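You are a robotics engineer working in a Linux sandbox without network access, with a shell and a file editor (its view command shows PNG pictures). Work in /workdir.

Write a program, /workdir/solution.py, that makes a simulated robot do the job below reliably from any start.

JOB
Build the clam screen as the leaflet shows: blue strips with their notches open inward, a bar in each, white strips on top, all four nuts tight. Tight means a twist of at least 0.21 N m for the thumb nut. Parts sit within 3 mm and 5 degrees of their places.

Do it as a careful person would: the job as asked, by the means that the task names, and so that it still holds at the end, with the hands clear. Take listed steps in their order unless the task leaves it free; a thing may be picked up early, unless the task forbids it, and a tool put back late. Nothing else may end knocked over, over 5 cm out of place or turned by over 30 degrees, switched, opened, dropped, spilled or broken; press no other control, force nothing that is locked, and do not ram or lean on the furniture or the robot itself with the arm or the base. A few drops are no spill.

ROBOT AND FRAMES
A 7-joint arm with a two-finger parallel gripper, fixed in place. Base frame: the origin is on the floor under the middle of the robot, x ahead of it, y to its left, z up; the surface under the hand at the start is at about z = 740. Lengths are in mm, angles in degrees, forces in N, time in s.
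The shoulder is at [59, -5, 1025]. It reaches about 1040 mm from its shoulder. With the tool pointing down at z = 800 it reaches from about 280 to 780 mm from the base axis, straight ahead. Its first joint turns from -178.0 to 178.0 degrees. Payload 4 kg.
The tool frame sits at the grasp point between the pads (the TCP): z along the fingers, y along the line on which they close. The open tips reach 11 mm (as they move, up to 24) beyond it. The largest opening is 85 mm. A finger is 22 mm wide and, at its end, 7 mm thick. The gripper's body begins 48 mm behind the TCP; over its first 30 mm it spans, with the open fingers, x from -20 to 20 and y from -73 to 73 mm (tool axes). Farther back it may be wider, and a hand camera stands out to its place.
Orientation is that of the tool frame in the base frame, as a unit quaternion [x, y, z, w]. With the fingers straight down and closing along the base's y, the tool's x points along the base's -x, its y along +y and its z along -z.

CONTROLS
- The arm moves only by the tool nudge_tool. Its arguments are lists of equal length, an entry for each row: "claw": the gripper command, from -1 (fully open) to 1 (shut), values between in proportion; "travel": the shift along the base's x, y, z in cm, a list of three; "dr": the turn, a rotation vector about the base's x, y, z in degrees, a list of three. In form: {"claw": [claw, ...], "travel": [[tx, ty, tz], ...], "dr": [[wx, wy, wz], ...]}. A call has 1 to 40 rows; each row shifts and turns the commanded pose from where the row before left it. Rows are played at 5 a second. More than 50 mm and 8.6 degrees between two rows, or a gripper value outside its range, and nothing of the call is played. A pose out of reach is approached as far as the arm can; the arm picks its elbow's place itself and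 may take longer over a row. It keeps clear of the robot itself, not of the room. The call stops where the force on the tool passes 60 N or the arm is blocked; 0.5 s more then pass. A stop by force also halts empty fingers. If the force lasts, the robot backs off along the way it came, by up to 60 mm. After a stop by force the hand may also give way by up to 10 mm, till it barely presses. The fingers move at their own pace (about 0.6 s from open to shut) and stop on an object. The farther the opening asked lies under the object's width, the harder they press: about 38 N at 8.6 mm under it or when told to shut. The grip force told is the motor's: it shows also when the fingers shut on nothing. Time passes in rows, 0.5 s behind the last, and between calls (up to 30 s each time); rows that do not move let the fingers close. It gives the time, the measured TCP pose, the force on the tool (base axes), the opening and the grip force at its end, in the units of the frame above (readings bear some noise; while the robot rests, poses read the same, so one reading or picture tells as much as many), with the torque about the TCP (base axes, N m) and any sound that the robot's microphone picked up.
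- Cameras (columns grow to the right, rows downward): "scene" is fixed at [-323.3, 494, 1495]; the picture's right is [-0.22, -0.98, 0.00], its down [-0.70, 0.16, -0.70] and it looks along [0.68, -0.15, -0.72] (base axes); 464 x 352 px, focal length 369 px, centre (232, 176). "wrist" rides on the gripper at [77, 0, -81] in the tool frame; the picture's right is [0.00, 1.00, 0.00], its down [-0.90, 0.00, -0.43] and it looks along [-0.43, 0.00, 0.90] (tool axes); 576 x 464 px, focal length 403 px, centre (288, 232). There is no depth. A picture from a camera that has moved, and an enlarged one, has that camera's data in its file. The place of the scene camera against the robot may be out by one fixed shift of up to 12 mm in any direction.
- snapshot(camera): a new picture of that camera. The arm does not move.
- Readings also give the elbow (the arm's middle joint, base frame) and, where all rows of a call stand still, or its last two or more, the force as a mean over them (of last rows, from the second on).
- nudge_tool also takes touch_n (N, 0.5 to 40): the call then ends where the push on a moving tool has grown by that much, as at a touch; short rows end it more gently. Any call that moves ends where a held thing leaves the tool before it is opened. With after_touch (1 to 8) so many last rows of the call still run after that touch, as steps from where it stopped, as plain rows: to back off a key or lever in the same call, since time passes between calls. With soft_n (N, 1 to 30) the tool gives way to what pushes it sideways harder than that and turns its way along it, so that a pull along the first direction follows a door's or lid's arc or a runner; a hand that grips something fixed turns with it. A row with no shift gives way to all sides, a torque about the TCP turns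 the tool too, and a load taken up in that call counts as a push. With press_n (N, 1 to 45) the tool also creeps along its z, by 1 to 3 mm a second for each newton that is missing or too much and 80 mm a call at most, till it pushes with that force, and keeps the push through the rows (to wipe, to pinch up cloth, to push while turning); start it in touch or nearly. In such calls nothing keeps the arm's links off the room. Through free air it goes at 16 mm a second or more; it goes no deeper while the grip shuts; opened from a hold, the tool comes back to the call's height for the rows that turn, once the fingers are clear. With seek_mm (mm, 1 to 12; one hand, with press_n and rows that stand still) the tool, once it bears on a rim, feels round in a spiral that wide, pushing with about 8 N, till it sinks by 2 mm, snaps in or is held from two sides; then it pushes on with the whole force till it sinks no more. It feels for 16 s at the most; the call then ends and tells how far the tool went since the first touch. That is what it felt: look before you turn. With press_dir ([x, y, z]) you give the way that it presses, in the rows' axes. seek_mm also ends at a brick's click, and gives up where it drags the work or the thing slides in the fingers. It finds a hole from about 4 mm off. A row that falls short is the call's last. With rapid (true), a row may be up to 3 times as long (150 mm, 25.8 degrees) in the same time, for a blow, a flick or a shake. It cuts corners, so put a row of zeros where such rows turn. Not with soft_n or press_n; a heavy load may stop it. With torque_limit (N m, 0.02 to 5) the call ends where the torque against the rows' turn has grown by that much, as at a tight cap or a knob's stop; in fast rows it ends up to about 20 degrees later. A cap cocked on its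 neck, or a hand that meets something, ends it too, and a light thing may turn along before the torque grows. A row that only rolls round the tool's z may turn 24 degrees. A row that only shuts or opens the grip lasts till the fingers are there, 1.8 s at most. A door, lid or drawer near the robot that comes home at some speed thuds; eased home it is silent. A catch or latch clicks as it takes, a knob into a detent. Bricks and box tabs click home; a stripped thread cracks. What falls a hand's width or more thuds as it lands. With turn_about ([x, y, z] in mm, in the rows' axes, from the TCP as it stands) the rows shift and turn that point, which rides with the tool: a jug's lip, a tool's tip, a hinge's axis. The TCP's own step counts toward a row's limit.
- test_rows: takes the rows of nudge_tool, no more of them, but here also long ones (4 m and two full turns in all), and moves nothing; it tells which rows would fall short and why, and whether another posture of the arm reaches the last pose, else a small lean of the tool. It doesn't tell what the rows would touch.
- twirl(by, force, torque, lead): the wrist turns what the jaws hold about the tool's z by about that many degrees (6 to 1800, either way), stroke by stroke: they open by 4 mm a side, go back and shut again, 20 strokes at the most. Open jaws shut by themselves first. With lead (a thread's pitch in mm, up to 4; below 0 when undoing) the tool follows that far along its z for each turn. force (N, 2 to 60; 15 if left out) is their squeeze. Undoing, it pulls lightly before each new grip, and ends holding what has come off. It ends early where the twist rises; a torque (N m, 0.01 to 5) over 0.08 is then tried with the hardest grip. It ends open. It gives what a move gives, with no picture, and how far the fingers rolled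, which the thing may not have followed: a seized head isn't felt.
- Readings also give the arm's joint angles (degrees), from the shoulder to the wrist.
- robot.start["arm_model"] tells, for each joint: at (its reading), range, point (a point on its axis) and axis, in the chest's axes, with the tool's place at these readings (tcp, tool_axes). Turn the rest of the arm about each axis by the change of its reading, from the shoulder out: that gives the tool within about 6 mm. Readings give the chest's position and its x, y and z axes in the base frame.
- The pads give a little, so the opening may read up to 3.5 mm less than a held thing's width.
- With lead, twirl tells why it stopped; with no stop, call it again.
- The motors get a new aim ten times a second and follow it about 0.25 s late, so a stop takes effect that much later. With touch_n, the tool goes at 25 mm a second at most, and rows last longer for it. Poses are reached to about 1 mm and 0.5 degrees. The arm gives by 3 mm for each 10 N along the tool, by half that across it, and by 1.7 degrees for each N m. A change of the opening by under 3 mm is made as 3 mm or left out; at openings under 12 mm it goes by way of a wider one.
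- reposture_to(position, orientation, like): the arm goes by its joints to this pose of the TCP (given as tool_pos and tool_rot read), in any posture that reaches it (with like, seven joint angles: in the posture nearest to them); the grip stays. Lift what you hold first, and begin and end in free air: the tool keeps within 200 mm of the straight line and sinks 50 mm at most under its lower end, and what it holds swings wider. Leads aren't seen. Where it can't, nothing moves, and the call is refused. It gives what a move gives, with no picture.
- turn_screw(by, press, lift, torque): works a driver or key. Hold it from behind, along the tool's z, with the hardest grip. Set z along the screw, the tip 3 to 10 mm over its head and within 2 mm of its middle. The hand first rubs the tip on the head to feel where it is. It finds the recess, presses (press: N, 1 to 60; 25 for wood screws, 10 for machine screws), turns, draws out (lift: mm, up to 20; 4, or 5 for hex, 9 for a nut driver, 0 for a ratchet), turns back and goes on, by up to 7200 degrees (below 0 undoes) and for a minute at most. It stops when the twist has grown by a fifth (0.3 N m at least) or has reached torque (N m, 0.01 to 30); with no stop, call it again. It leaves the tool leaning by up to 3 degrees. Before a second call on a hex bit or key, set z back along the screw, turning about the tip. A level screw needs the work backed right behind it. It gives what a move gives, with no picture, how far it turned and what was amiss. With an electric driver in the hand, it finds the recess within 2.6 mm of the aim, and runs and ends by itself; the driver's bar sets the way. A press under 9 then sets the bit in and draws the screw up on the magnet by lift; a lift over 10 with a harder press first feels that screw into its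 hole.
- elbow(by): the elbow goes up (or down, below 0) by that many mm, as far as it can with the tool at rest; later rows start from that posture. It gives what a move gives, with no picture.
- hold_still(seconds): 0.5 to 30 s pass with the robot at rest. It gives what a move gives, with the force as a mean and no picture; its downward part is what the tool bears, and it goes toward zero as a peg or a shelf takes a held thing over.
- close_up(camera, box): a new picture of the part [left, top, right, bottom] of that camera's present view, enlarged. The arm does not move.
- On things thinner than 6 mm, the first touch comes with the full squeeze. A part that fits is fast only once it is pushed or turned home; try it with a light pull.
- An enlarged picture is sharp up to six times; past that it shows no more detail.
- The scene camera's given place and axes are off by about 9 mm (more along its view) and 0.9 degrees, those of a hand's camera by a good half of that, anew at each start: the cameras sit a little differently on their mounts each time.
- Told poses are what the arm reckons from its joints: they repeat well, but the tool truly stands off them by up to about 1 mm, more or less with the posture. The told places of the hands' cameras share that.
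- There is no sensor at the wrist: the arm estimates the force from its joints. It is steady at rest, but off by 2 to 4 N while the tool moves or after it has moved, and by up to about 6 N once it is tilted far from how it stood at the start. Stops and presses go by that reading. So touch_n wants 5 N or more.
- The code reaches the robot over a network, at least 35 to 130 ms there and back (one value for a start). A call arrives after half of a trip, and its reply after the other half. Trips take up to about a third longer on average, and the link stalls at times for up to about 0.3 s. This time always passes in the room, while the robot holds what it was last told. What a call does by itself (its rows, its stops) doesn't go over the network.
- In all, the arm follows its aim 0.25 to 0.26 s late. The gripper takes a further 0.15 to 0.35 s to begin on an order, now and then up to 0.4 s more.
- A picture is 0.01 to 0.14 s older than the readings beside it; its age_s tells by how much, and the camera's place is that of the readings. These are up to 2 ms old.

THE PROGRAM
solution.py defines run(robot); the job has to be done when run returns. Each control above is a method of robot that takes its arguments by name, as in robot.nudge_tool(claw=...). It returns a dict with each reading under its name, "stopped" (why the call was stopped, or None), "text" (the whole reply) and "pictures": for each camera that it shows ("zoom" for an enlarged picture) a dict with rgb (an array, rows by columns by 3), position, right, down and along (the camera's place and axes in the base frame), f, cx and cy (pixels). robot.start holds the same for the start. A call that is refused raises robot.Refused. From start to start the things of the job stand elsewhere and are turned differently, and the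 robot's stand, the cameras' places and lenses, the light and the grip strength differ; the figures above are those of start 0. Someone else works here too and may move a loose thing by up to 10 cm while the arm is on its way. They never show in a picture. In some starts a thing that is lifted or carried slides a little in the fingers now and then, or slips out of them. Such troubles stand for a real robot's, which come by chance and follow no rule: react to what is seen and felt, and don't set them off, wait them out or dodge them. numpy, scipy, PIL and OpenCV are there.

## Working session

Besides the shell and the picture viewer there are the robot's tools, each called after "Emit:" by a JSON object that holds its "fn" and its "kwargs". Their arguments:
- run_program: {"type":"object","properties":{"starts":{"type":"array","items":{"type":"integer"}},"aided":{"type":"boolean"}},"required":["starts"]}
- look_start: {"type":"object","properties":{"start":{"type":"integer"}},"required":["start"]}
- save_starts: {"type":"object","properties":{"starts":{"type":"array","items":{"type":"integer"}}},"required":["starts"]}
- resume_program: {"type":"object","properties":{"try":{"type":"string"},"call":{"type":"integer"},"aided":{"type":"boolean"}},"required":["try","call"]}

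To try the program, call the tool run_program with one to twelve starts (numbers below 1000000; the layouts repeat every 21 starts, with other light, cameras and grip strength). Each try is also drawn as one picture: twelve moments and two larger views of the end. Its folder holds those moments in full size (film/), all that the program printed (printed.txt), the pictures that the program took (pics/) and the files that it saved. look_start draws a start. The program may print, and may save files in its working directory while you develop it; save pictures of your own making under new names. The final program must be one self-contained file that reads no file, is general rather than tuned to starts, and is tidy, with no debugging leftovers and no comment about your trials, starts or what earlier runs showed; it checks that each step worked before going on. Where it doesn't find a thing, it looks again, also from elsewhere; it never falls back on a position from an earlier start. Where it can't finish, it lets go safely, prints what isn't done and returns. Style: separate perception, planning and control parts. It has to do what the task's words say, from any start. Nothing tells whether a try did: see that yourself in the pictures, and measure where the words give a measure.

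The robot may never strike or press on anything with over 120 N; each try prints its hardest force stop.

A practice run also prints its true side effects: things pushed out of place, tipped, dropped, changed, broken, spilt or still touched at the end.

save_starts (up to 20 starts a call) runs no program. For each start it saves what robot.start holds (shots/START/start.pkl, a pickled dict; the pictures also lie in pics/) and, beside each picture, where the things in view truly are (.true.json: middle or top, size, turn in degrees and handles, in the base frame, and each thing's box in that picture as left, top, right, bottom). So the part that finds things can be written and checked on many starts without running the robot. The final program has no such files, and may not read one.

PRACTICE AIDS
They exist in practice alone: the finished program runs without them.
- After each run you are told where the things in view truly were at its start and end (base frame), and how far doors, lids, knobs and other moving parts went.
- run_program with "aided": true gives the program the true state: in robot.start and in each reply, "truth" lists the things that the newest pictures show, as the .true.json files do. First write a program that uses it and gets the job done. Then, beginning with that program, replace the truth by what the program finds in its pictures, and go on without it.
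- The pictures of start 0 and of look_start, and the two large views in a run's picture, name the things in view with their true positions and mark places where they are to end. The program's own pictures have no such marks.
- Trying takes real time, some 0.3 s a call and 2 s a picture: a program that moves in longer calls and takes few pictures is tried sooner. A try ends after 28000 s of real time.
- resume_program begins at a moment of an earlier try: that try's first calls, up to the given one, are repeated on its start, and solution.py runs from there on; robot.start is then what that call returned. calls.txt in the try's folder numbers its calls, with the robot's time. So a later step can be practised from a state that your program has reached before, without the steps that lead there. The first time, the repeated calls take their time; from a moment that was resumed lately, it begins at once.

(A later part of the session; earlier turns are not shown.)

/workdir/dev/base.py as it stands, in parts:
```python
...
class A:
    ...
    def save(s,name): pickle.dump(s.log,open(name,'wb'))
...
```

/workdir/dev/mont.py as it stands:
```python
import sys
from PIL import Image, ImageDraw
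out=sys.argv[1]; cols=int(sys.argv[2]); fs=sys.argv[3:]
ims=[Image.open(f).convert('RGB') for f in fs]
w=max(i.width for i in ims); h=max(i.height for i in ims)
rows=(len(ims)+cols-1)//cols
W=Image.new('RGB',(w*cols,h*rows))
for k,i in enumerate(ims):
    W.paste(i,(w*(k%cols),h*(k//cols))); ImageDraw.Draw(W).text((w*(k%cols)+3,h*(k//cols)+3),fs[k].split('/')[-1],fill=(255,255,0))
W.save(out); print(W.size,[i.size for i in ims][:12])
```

View /tmp/m.png

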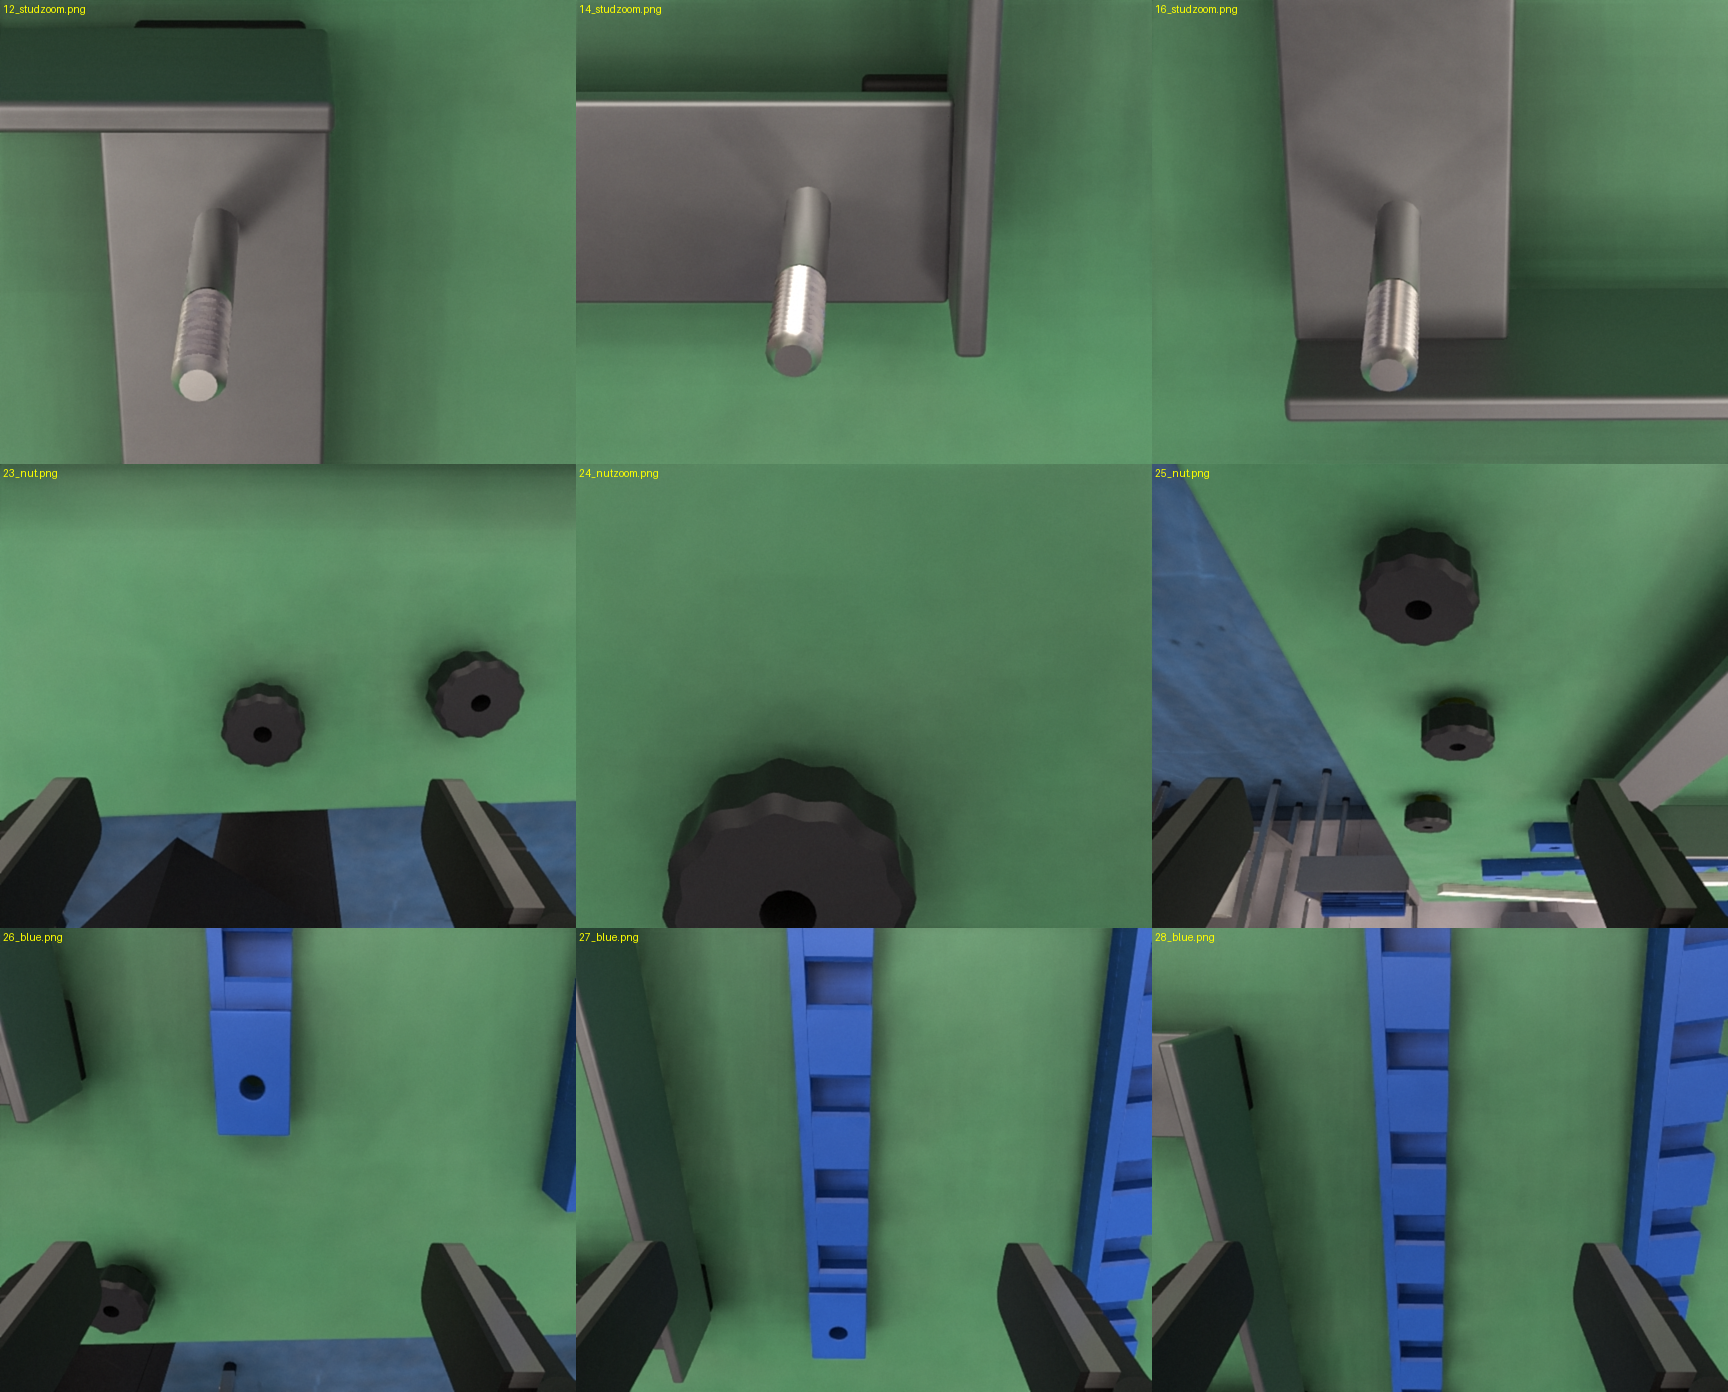

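View /tmp/m2.png

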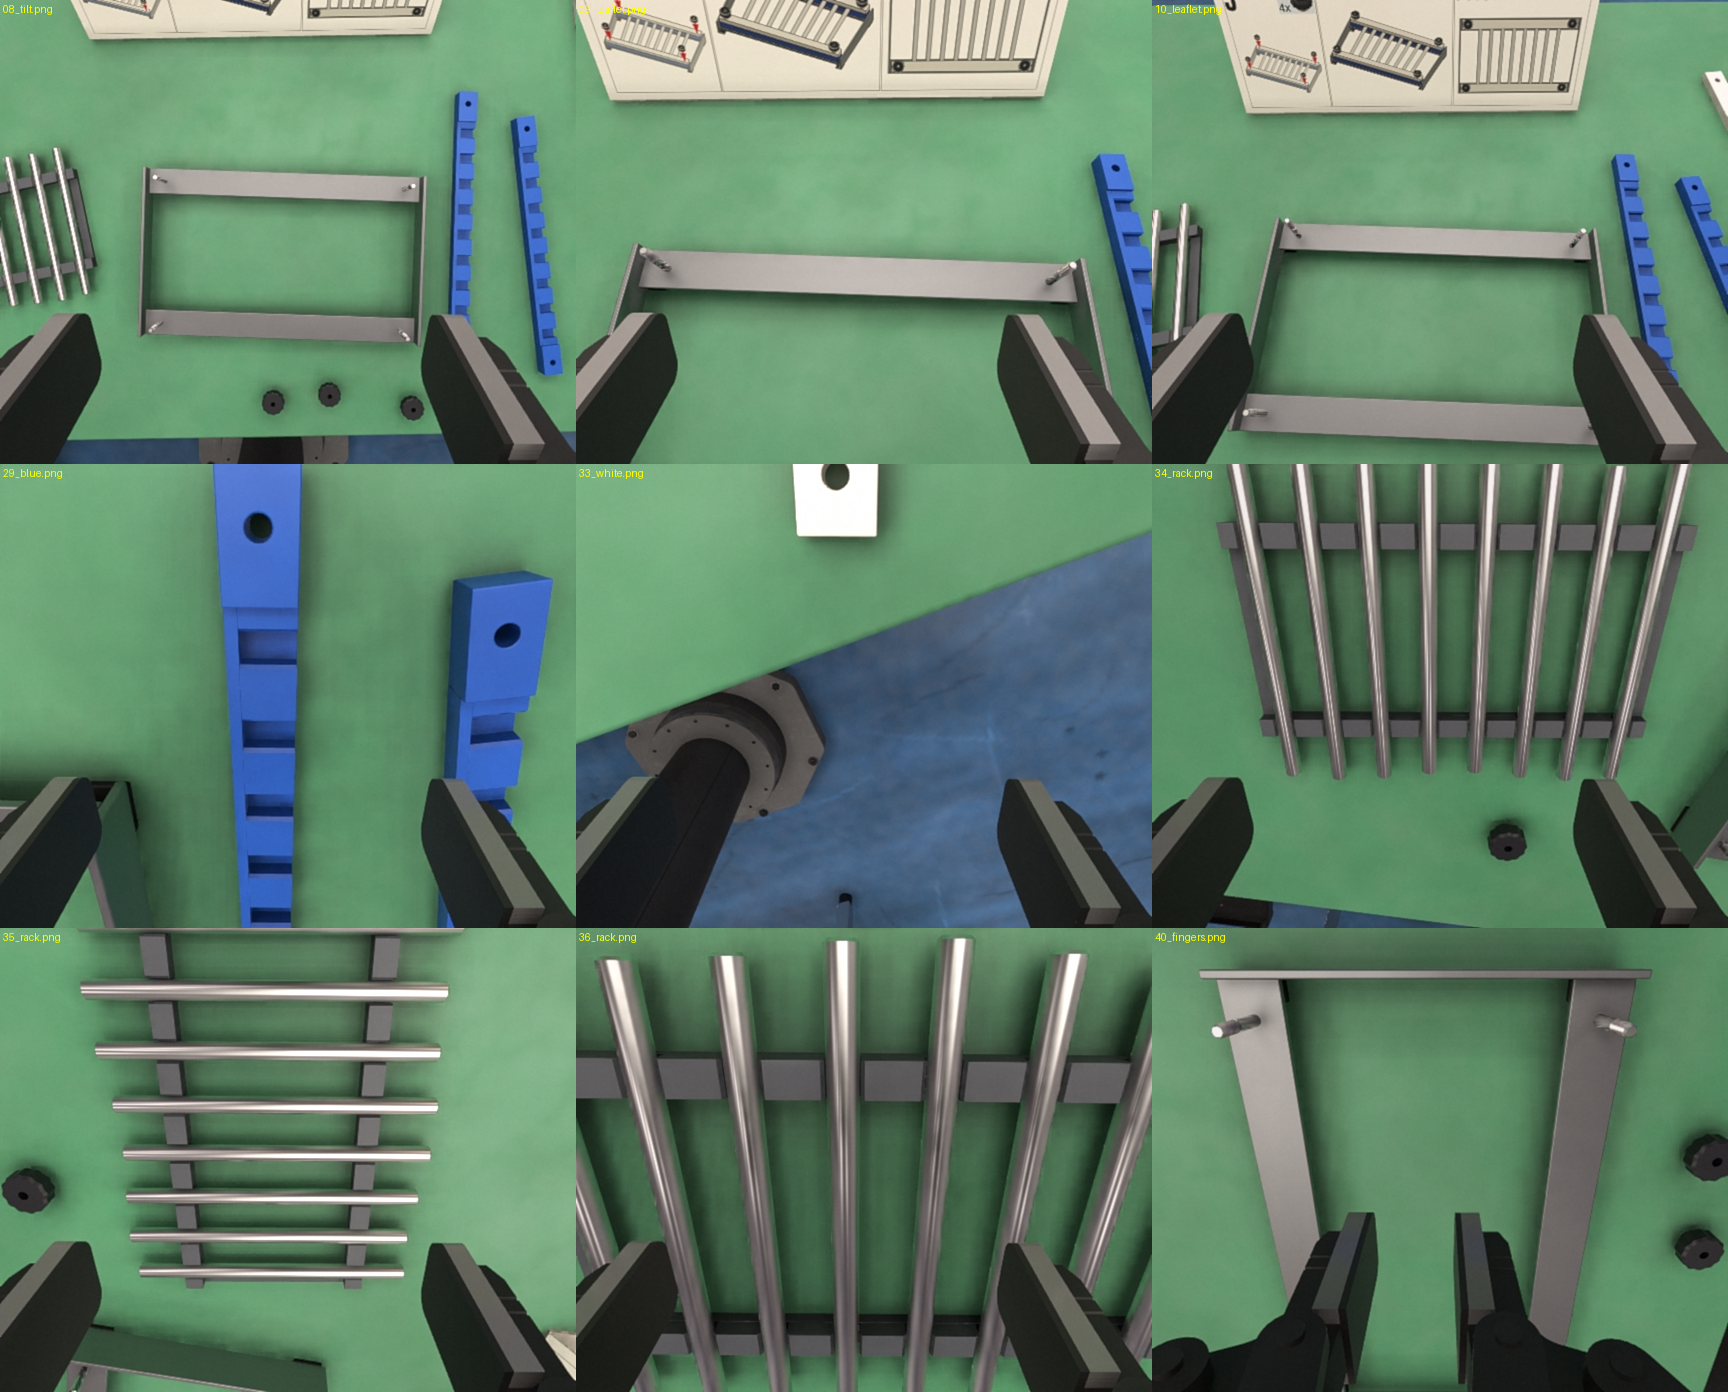

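```bash
cd /workdir; cat > dev/geo.py <<'EOF'
import pickle, numpy as np, cv2
from scipy.spatial.transform import Rotation as Rot
from scipy.optimize import least_squares
np.set_printoptions(suppress=True, linewidth=200, precision=3)
L=pickle.load(open('runs/005_start0/log_geo.pkl','rb'))
def axes(p):
    A=np.array([p['right'],p['down'],p['along']]); U,_,V=np.linalg.svd(A); return U@V
m=np.array([np.r_[l['R'].T@(l['pic']['position']-l['p']), Rot.from_matrix(l['R'].T@axes(l['pic']).T).as_euler('xyz',degrees=True)] for l in L if l['pic']['f']<410])
if __name__=='__main__':
    print('mount',m.mean(0),m.std(0), (L[0]['R'].T@axes(L[0]['pic']).T).T)
    print({k:v for k,v in L[12]['pic'].items() if k!='rgb'},{k:v for k,v in L[11]['pic'].items() if k!='rgb'})
def cam(l,d):
    A=axes(l['pic']); pos=l['pic']['position']+A.T@d[:3]; A=Rot.from_rotvec(d[3:6],degrees=True).as_matrix().T@A
    return pos,A
def proj(l,d,P):
    pos,A=cam(l,d); c=(P-pos)@A.T; p=l['pic']
    return c[...,:2]/c[...,2:]*p['f']+[p['cx']-.5,p['cy']-.5]
def back(l,d,uv,z):
    pos,A=cam(l,d); p=l['pic']; r=np.c_[(np.atleast_2d(uv)-[p['cx']-.5,p['cy']-.5])/p['f'],np.ones(len(np.atleast_2d(uv)))]@A
    return pos+r*((z-pos[2])/r[:,2:])
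EOF
python3 dev/geo.py; cd /tmp/g; python3 /workdir/dev/mont.py /tmp/m.png 3 00_* 01_* 02_* 03_* 04_* 05_* 06_* 07_* 30_*
```

```text
mount [ 77.161   0.156 -80.776 -25.472   0.035  90.022] [0.437 0.41  0.22  0.11  0.087 0.055] [[-0.001  1.    -0.003]
 [-0.902 -0.002 -0.432]
 [-0.432  0.002  0.902]]
{'position': array([519.4, 148.8, 915.1]), 'right': array([-0.742, -0.67 ,  0.001]), 'down': array([-0.605,  0.67 ,  0.43 ]), 'along': array([-0.289,  0.319, -0.903]), 'f': 1205.4, 'cx': 288.0, 'cy': 215.5, 'age_s': 0.037} {'position': array([519.4, 148.8, 915.1]), 'right': array([-0.742, -0.67 ,  0.001]), 'down': array([-0.605,  0.67 ,  0.43 ]), 'along': array([-0.289,  0.319, -0.903]), 'f': 402.7, 'cx': 288.0, 'cy': 232.0, 'age_s': 0.023}
(1728, 1392) [(576, 464), (576, 464), (576, 464), (576, 464), (576, 464), (576, 464), (576, 464), (576, 464), (576, 464)]
```

View /tmp/m.png

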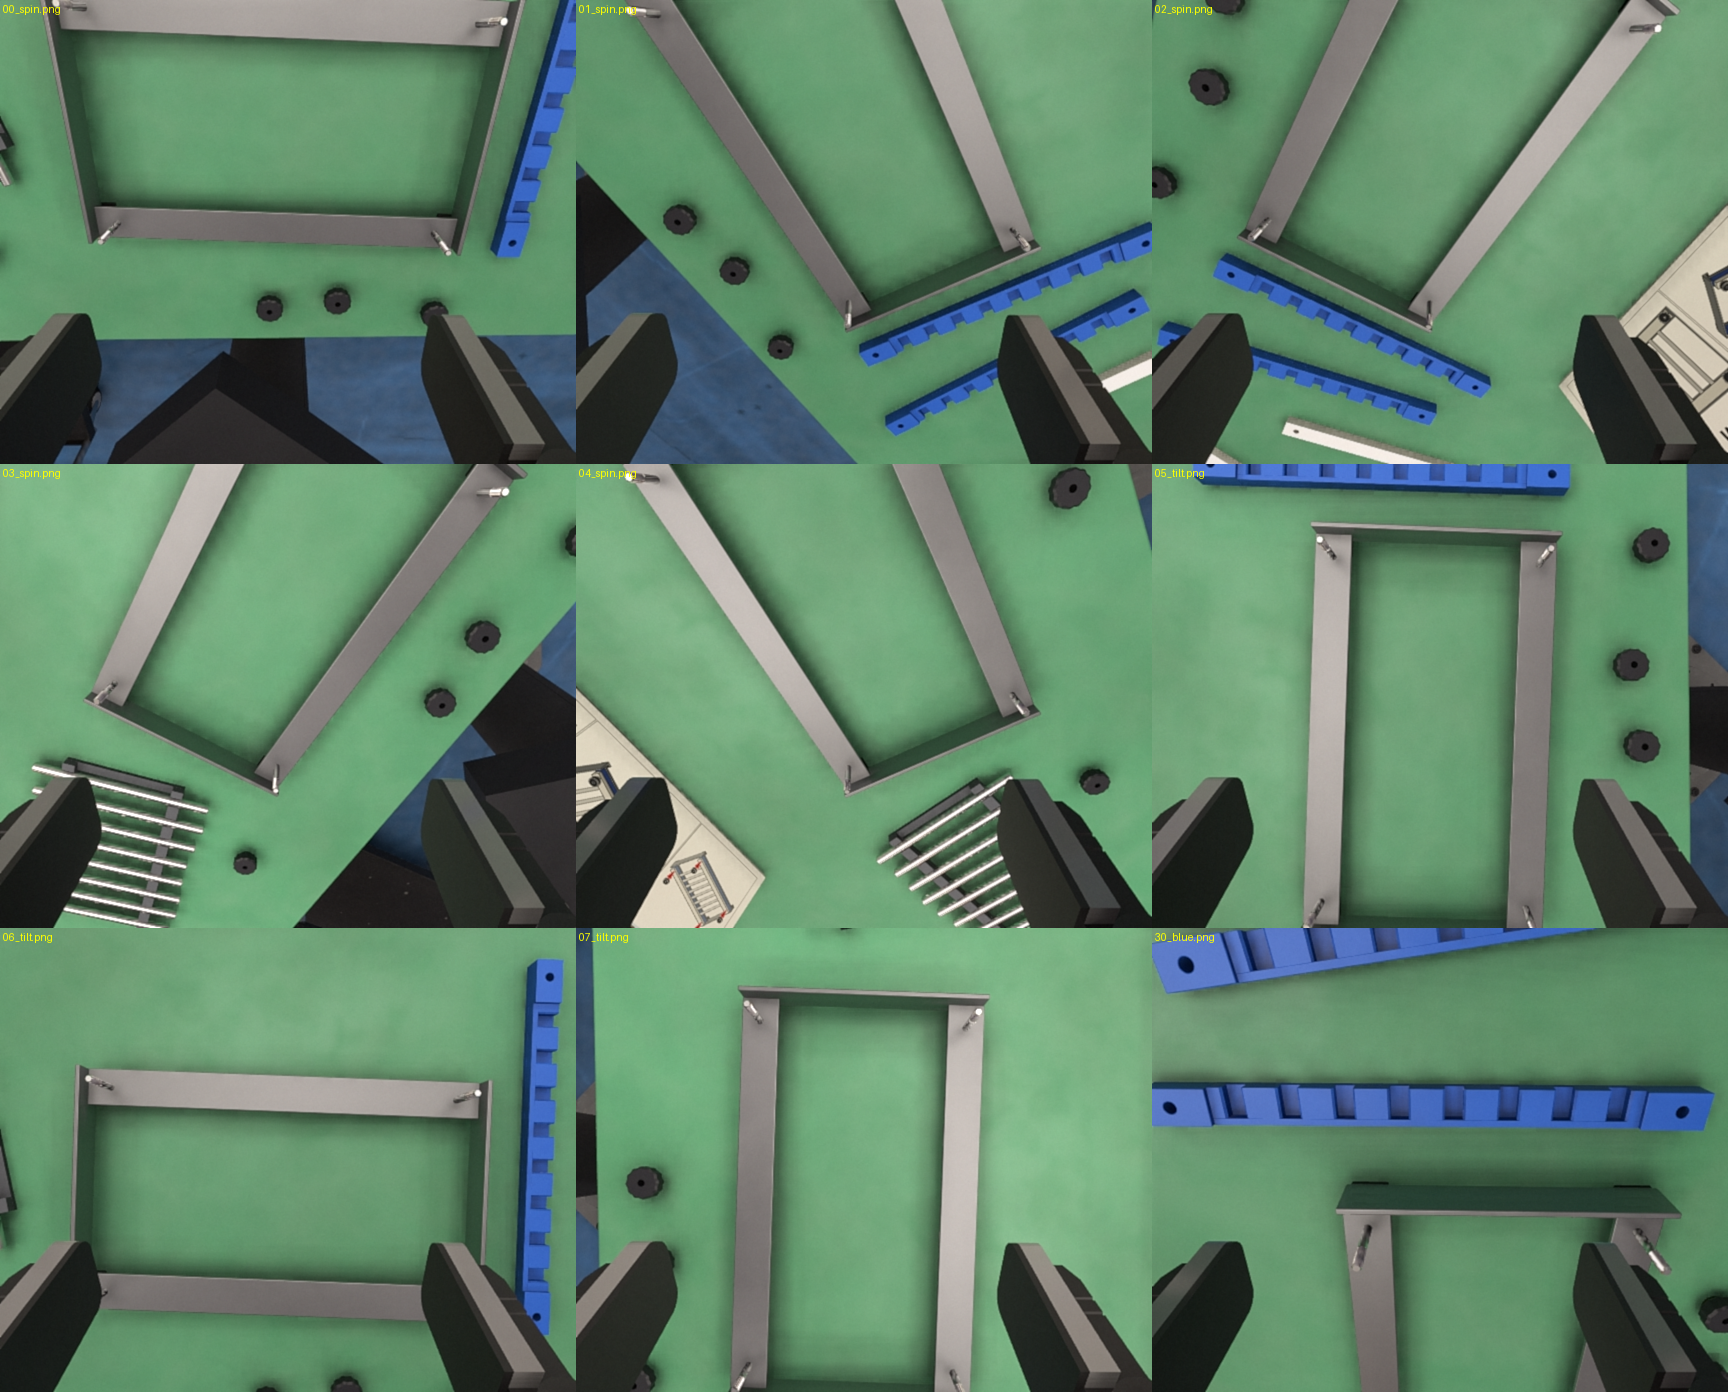

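```bash
cd /workdir; cat > dev/geo2.py <<'EOF'
import sys; sys.path.insert(0,'dev')
from geo import *
obs=[(0,503,21),(0,100,240),(0,447,250),(1,56,11),(1,272,325),(1,453,247),(2,505,28),(2,277,326),(2,99,238),(6,89,151),(6,477,166),(5,168,76),(5,400,85),(7,171,75),(7,402,83),(8,155,177),(8,413,186)]
def W(F,P):
    a=np.radians(F[2]); c,s=np.cos(a),np.sin(a); P=np.array(P,float)
    return np.stack([F[0]+c*P[...,0]-s*P[...,1],F[1]+s*P[...,0]+c*P[...,1],P[...,2]],-1)
S=np.array([(i,j) for i in(-1,1) for j in(-1,1)])
def studs(x): return W(x[6:9],np.c_[S*x[9:11],[x[11]]*4])
x=np.r_[np.zeros(6),434,371,-48,145,87,797.5]
ids=[np.argmin(np.linalg.norm(proj(L[i],x[:6],studs(x))-[u,v],axis=1)) for i,u,v in obs]
r=least_squares(lambda x:np.concatenate([proj(L[i],x[:6],studs(x)[k])-[u,v] for (i,u,v),k in zip(obs,ids)]),x); x=r.x
print(x,np.std(r.fun))
d=x[:6]
# edge fit.  g: vi vo zr ui uo ze
g=np.array([68,99,762,162,166,780.]); F=x[6:9]
def green(l):
    a=l['pic']['rgb'].astype(np.float32)+4
    return (a[...,1]-(a[...,0]+a[...,2])/2)/a.sum(2)*3
def edges(g):
    E=[]
    t=np.linspace(-125,125,40)
    for s in(-1,1):
        E.append((np.c_[t,s*g[0]+0*t,g[2]+0*t],(0,-s,0))); E.append((np.c_[t,s*g[1]+0*t,g[2]+0*t],(0,s,0)))
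    t=np.linspace(-60,60,20)
    for s in(-1,1):
        E.append((np.c_[s*g[3]+0*t,t,g[5]+0*t],(-s,0,0))); E.append((np.c_[s*g[4]+0*t,t,g[5]+0*t],(s,0,0)))
    return np.concatenate([e[0] for e in E]),np.concatenate([np.tile(e[1],(len(e[0]),1)) for e in E]),np.concatenate([[k]*len(e[0]) for k,e in enumerate(E)])
use=[0,1,2,3,4,5,6,7,8,9,10,11,13,15,17,19,21,30,37]
G={i:cv2.GaussianBlur(green(L[i]),(0,0),0.8) for i in use}
for it,reach in enumerate((14,10,6,3,3,2)):
    P,N,K=edges(g); M=[]
    for i in use:
        a=proj(L[i],d,W(F,P)); T=np.c_[-N[:,1],N[:,0],N[:,2]]
        t=proj(L[i],d,W(F,P+T))-a; n=np.c_[-t[:,1],t[:,0]]/np.linalg.norm(t,axis=1)[:,None]
        n*=np.sign(((proj(L[i],d,W(F,P+N))-a)*n).sum(1))[:,None]
        s=np.arange(-reach-1,reach+1.01,.25); q=(a[:,None]+n[:,None]*s[None,:,None]).astype(np.float32)
        pr=cv2.remap(G[i],q[...,0],q[...,1],cv2.INTER_LINEAR); gr=pr[:,8:]-pr[:,:-8]; k=gr.argmax(1)
        ok=(gr.max(1)>0.08)&(a[:,0]>8)&(a[:,0]<568)&(a[:,1]>8)&(a[:,1]<290)&(k>0)&(k<gr.shape[1]-1)
        kk=np.clip(k,1,gr.shape[1]-2); ar=np.arange(len(k)); y0,y1,y2=gr[ar,kk-1],gr[ar,kk],gr[ar,kk+1]
        off=s[4:-4][kk]+.25*.5*(y0-y2)/np.minimum(y0-2*y1+y2,-1e-9)
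        M.append((i,ok,a+n*off[:,None],n))
    def res(x,split=False):
        P,_,_=edges(x[9:]); Pw=W(x[6:9],P)
        out=[((proj(L[i],x[:6],Pw[ok])-m[ok])*n[ok]).sum(1) for i,ok,m,n in M]
        return out if split else np.concatenate(out)
    r=least_squares(res,np.r_[d,F,g],loss='soft_l1',f_scale=.5); d,F,g=r.x[:6],r.x[6:9],r.x[9:]
    print(d,F,g,np.median(abs(r.fun)),len(r.fun))
for (i,ok,m,n),e in zip(M,res(r.x,True)):
    print(i,[f'{np.median(e[K[ok]==k]):5.2f}' if (K[ok]==k).sum()>3 else '  -  ' for k in range(8)])
pickle.dump((d,F,g),open('/tmp/cal.pkl','wb'))
EOF
python3 dev/geo2.py
```

```text
[  6.469   1.353  13.871  -0.082   0.055  -0.204 435.87  370.902 -47.866 143.065  85.067 794.678] 0.6641357648209963
[ 7.181  0.981 12.264 -0.218  0.018 -0.231] [436.012 370.912 -47.841] [ 69.845 100.356 758.713 162.017 166.011 773.161] 0.24242400229379077 1790
[ 7.174  1.061 12.326 -0.205  0.019 -0.235] [436.011 370.92  -47.846] [ 69.827 100.304 758.827 161.957 165.975 773.27 ] 0.2447880817373811 1856
[ 7.173  1.066 12.314 -0.205  0.018 -0.235] [436.013 370.921 -47.846] [ 69.822 100.299 758.844 161.959 165.975 773.278] 0.2434840843878588 1855
[ 7.171  1.064 12.321 -0.206  0.018 -0.233] [436.011 370.92  -47.847] [ 69.819 100.298 758.848 161.961 165.973 773.277] 0.241689584577777 1855
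[ 7.167  1.058 12.322 -0.206  0.02  -0.235] [436.01  370.922 -47.847] [ 69.823 100.303 758.829 161.963 165.977 773.269] 0.24451046820300776 1855
[ 7.166  1.061 12.311 -0.206  0.02  -0.233] [436.012 370.92  -47.847] [ 69.821 100.3   758.836 161.963 165.976 773.279] 0.2471525002469439 1855
0 ['-0.07', '-0.17', ' 0.07', '  -  ', ' 0.01', '-0.13', ' 0.17', '-0.49']
1 ['-0.12', '-0.02', '-0.11', '-0.02', '  -  ', '  -  ', '-0.32', '-0.44']
2 [' 0.41', '-0.28', '-0.38', ' 0.05', '  -  ', '  -  ', '-0.32', '-0.46']
3 ['-0.22', ' 0.16', ' 0.04', '-0.01', '-0.49', '-0.06', '  -  ', '  -  ']
4 ['-0.00', ' 0.17', '-0.14', '-0.25', '-0.47', '-0.16', '  -  ', '  -  ']
5 [' 0.22', '-0.22', '-0.43', ' 0.05', '  -  ', '  -  ', '-0.71', ' 0.48']
6 ['  -  ', '  -  ', ' 0.02', '-0.16', '-0.30', ' 0.13', ' 0.04', '-0.35']
7 [' 0.16', '-0.05', '-0.43', ' 0.29', '-1.00', ' 0.82', '  -  ', '  -  ']
8 ['  -  ', '  -  ', '-0.39', '-0.02', '-0.98', ' 0.25', '-0.13', '-0.75']
9 ['  -  ', '  -  ', '  -  ', '-0.46', '  -  ', '  -  ', '  -  ', '  -  ']
10 ['  -  ', '  -  ', '-0.17', '-0.47', '-0.69', ' 0.04', '-0.04', '-0.52']
11 ['  -  ', '  -  ', '  -  ', '  -  ', '  -  ', '  -  ', ' 0.47', ' 0.27']
13 [' 0.74', ' 0.76', '  -  ', '  -  ', '  -  ', '  -  ', ' 1.23', '-0.35']
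15 [' 0.04', ' 1.45', '  -  ', '  -  ', '  -  ', '  -  ', '  -  ', '  -  ']
17 ['  -  ', '  -  ', '  -  ', '  -  ', '  -  ', '  -  ', '-0.48', ' 1.10']
19 ['  -  ', '  -  ', '  -  ', '  -  ', ' 0.86', '-0.30', '  -  ', '  -  ']
21 [' 0.42', ' 0.42', '  -  ', '  -  ', ' 1.32', '-0.24', '  -  ', '  -  ']
30 ['  -  ', '  -  ', '  -  ', '  -  ', '  -  ', '  -  ', '-0.39', ' 0.36']
37 [' 0.20', ' 0.21', ' 0.29', '-0.25', '  -  ', '  -  ', ' 0.56', ' 0.10']
```

```bash
cd /workdir; cat > dev/geo3.py <<'EOF'
import sys; sys.path.insert(0,'dev')
from geo import *
d,F,g=pickle.load(open('/tmp/cal.pkl','rb'))
def circle_obs(i,C,r,reach=6,sign=1):
    l=L[i]; a=np.radians(np.arange(0,360,10)); U=np.c_[np.cos(a),np.sin(a),0*a]
    im=cv2.GaussianBlur(l['pic']['rgb'].astype(np.float32).sum(2),(0,0),.7)
    A=proj(l,d,C+r*U); c=proj(l,d,C); n=A-c; n/=np.linalg.norm(n,axis=1)[:,None]
    if not(15<c[0]<560 and 12<c[1]<450): return None
    s=np.arange(-reach-1,reach+1.01,.25); q=(A[:,None]+n[:,None]*s[None,:,None]).astype(np.float32)
    pr=cv2.remap(im,q[...,0],q[...,1],cv2.INTER_LINEAR); gr=sign*(pr[:,8:]-pr[:,:-8]); k=gr.argmax(1)
    kk=np.clip(k,1,gr.shape[1]-2); ar=np.arange(len(k)); y0,y1,y2=gr[ar,kk-1],gr[ar,kk],gr[ar,kk+1]
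    off=s[4:-4][kk]+.25*.5*(y0-y2)/np.minimum(y0-2*y1+y2,-1e-9)
    return U,A+n*off[:,None],n
def tri(name,obs,r,sign=1):
    C=least_squares(lambda C:np.concatenate([proj(L[i],d,C)-[u,v] for i,u,v in obs]),[400,300,750.]).x if len(obs)>1 else back(L[obs[0][0]],d,obs[0][1:],750)[0]
    for reach in (4,3,2):
        M=[(o[0],circle_obs(o[0],C,r,reach*(3 if L[o[0]]['pic']['f']>500 else 1),sign)) for o in obs]
        f=lambda x:np.concatenate([((proj(L[i],d,x[:3]+x[3]*m[0])-m[1])*m[2]).sum(1) for i,m in M if m]+[[1e-3*(x[2]-750)]])
        s=least_squares(f,np.r_[C,r],loss='soft_l1',f_scale=.3); C,r=s.x[:3],s.x[3]
    a=np.radians(F[2]); q=C[:2]-F[:2]
    print(name,C,'dia',round(2*r,2),'res',np.median(abs(s.fun)).round(2),'frame uv',(q@[np.cos(a),np.sin(a)]).round(2),(q@[-np.sin(a),np.cos(a)]).round(2)); return C
A=tri('blue near hole',[(26,252,159),(27,262,404),(0,512,243),(1,299,355),(2,78,274),(30,530,184)],3.7)
B=tri('blue far hole',[(29,258,63),(6,549,48),(2,323,387),(30,17,180),(10,474,164)],3.7)
print('holes',np.linalg.norm(A-B),(A+B)/2)
tri('nut',[(23,262,270),(25,266,145),(1,104,220),(2,57,88),(5,494,281),(3,482,176)],3)
tri('stud',[(12,198,385),(14,217,360),(16,237,374)],2,-1)
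tri('white',[(33,259,10)],3.7)
def ortho(i,C,ang,z,ur,vr,s=8):
    a=np.radians(ang); u=np.array([np.cos(a),np.sin(a),0]); v=np.array([-u[1],u[0],0])
    U,V=np.meshgrid(np.arange(ur[0],ur[1],1/s),np.arange(vr[1],vr[0],-1/s))
    q=proj(L[i],d,np.r_[C[:2],z]+U[...,None]*u+V[...,None]*v).astype(np.float32)
    im=cv2.remap(L[i]['pic']['rgb'],q[...,0],q[...,1],cv2.INTER_CUBIC)
    im=np.clip(im*1.3,0,255).astype(np.uint8)
    for x in range(ur[0],ur[1],5):
        cv2.line(im,(int((x-ur[0])*s),0),(int((x-ur[0])*s),12 if x%10==0 else 6),(255,255,0),1)
        if x%10==0: cv2.putText(im,str(x),(int((x-ur[0])*s)-8,24),0,.4,(255,255,0))
    for y in range(vr[0],vr[1],5):
        cv2.line(im,(0,int((vr[1]-y)*s)),(12,int((vr[1]-y)*s)),(255,255,0),1); cv2.putText(im,str(y),(14,int((vr[1]-y)*s)+4),0,.4,(255,255,0))
    return im
ang=np.degrees(np.arctan2(*(B-A)[1::-1])); C=(A+B)/2
ims=[ortho(29,C,ang,753.5,(-30,170),(-20,20)),ortho(28,C,ang,753.5,(-100,100),(-20,20)),ortho(26,C,ang,753.5,(-170,30),(-20,20)),ortho(31,C,ang,753.5,(-100,100),(-20,20))]
cv2.imwrite('/tmp/m.png',np.vstack(ims)[...,::-1])
EOF
python3 dev/geo3.py
```

```text
blue near hole [513.99  143.69  755.292] dia 7.15 res 0.32 frame uv 220.79 -94.69
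blue far hole [724.39  336.987 755.7  ] dia 7.29 res 0.36 frame uv 218.69 191.02
holes 285.7134284901836 [619.19  240.339 755.496]
nut [305.544 244.496 744.464] dia 5.94 res 1.2 frame uv 6.17 -181.57
stud [468.974 207.848 797.542] dia 4.04 res 0.63 frame uv 143.02 -85.0
white [630.716 -81.383 750.   ] dia 7.4 res 0.0 frame uv 465.99 -159.2
```

View /tmp/m.png

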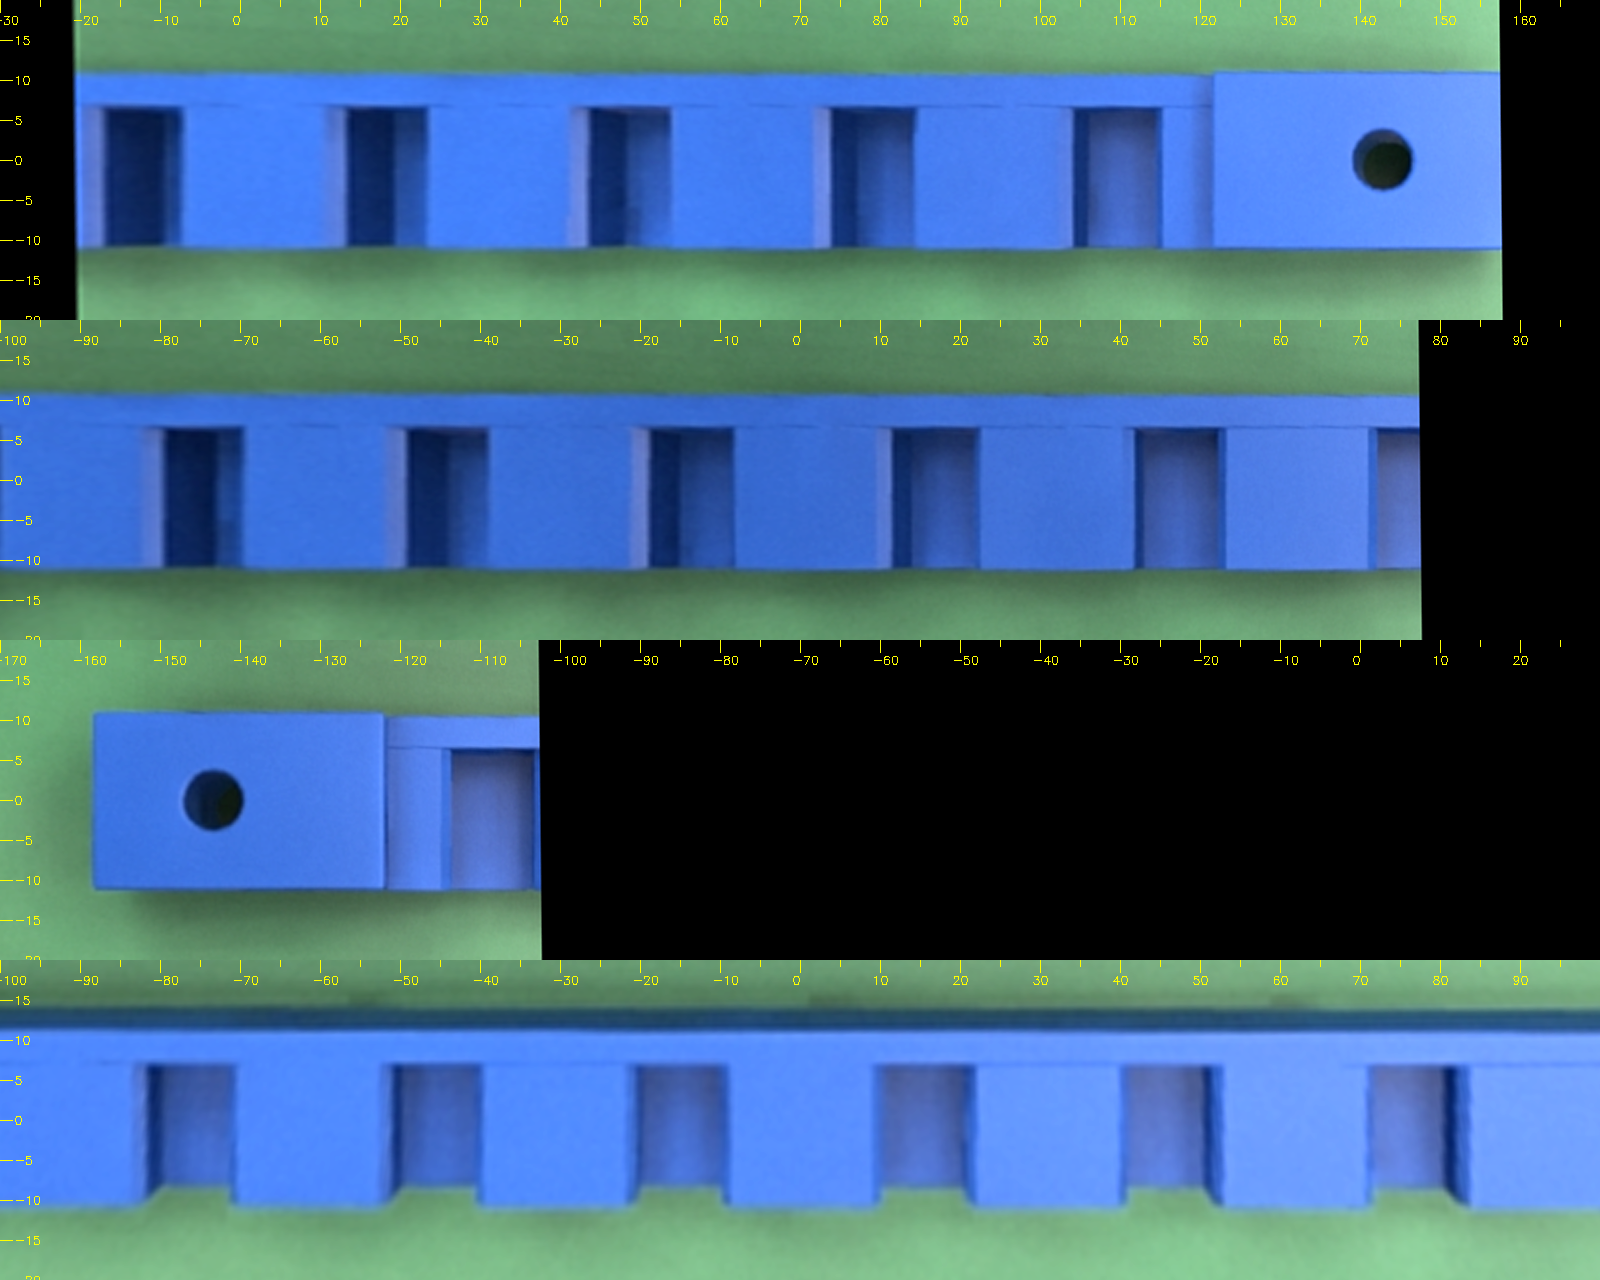

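```bash
cd /workdir; python3 - <<'EOF'
import pickle, numpy as np
from PIL import Image
from scipy.spatial.transform import Rotation as Rot
np.set_printoptions(suppress=True, precision=2)
ids=list(range(20))+[21,22,27,42]
W=Image.new('RGB',(288*6,232*4)); M=[]
for k,i in enumerate(ids):
    s=pickle.load(open(f'shots/{i}/start.pkl','rb')); p=s['pictures']['wrist']
    W.paste(Image.fromarray(p['rgb']).resize((288,232),Image.LANCZOS),(288*(k%6),232*(k//6)))
    R=Rot.from_quat(s['tool_rot']).as_matrix(); A=np.array([p['right'],p['down'],p['along']])
    M.append(np.r_[R.T@(p['position']-s['tool_pos']),Rot.from_matrix(R.T@A.T).as_euler('xyz',degrees=True)])
W.save('/tmp/m.png'); print(np.mean(M,0),np.std(M,0))
# leaflet corners
import sys; sys.path.insert(0,'dev')
from geo import *
d,F,g=pickle.load(open('/tmp/cal.pkl','rb'))
a=back(L[10],d,[95,113],741)[0]; b=back(L[10],d,[426,110],741)[0]; print(a,b,np.linalg.norm(a-b))
s=pickle.load(open('shots/0/start.pkl','rb')); p=s['pictures']['scene']; A=np.array([p['right'],p['down'],p['along']])
pr=lambda P:(lambda c:c[:2]/c[2]*p['f']+[232,176])(A@(P-p['position']))
print(pr(a),pr(b))
u=(b-a)/np.linalg.norm(b-a); n=np.array([-u[1],u[0],0])
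px=np.array([[169,346],[362,190],[12,140],[264,11]])/2.07+[0,10]; print(px)
off=(px[0]-pr(a)+px[1]-pr(b))/2
r=least_squares(lambda x:np.r_[pr(a+n*x[0]+[0,0,x[1]])+off-px[2],pr(b+n*x[0]+[0,0,x[1]])+off-px[3]],[100,200]); print(r.x,r.fun,np.degrees(np.arctan2(r.x[1],r.x[0])))
EOF
```

```text
[ 76.93   0.12 -80.87 -25.49  -0.01  90.01] [0.56 0.48 0.16 0.05 0.06 0.06]
[463.327 729.155 741.   ] [764.524 429.545 741.   ] 424.8362576497658
[ 89.823 179.507] [182.275 105.014]
[[ 81.643 177.15 ]
 [174.879 101.787]
 [  5.797  77.633]
 [127.536  15.314]]
[156.949 267.12 ] [ 1.277 -0.579 -1.137  0.179] 59.563166872125684
```

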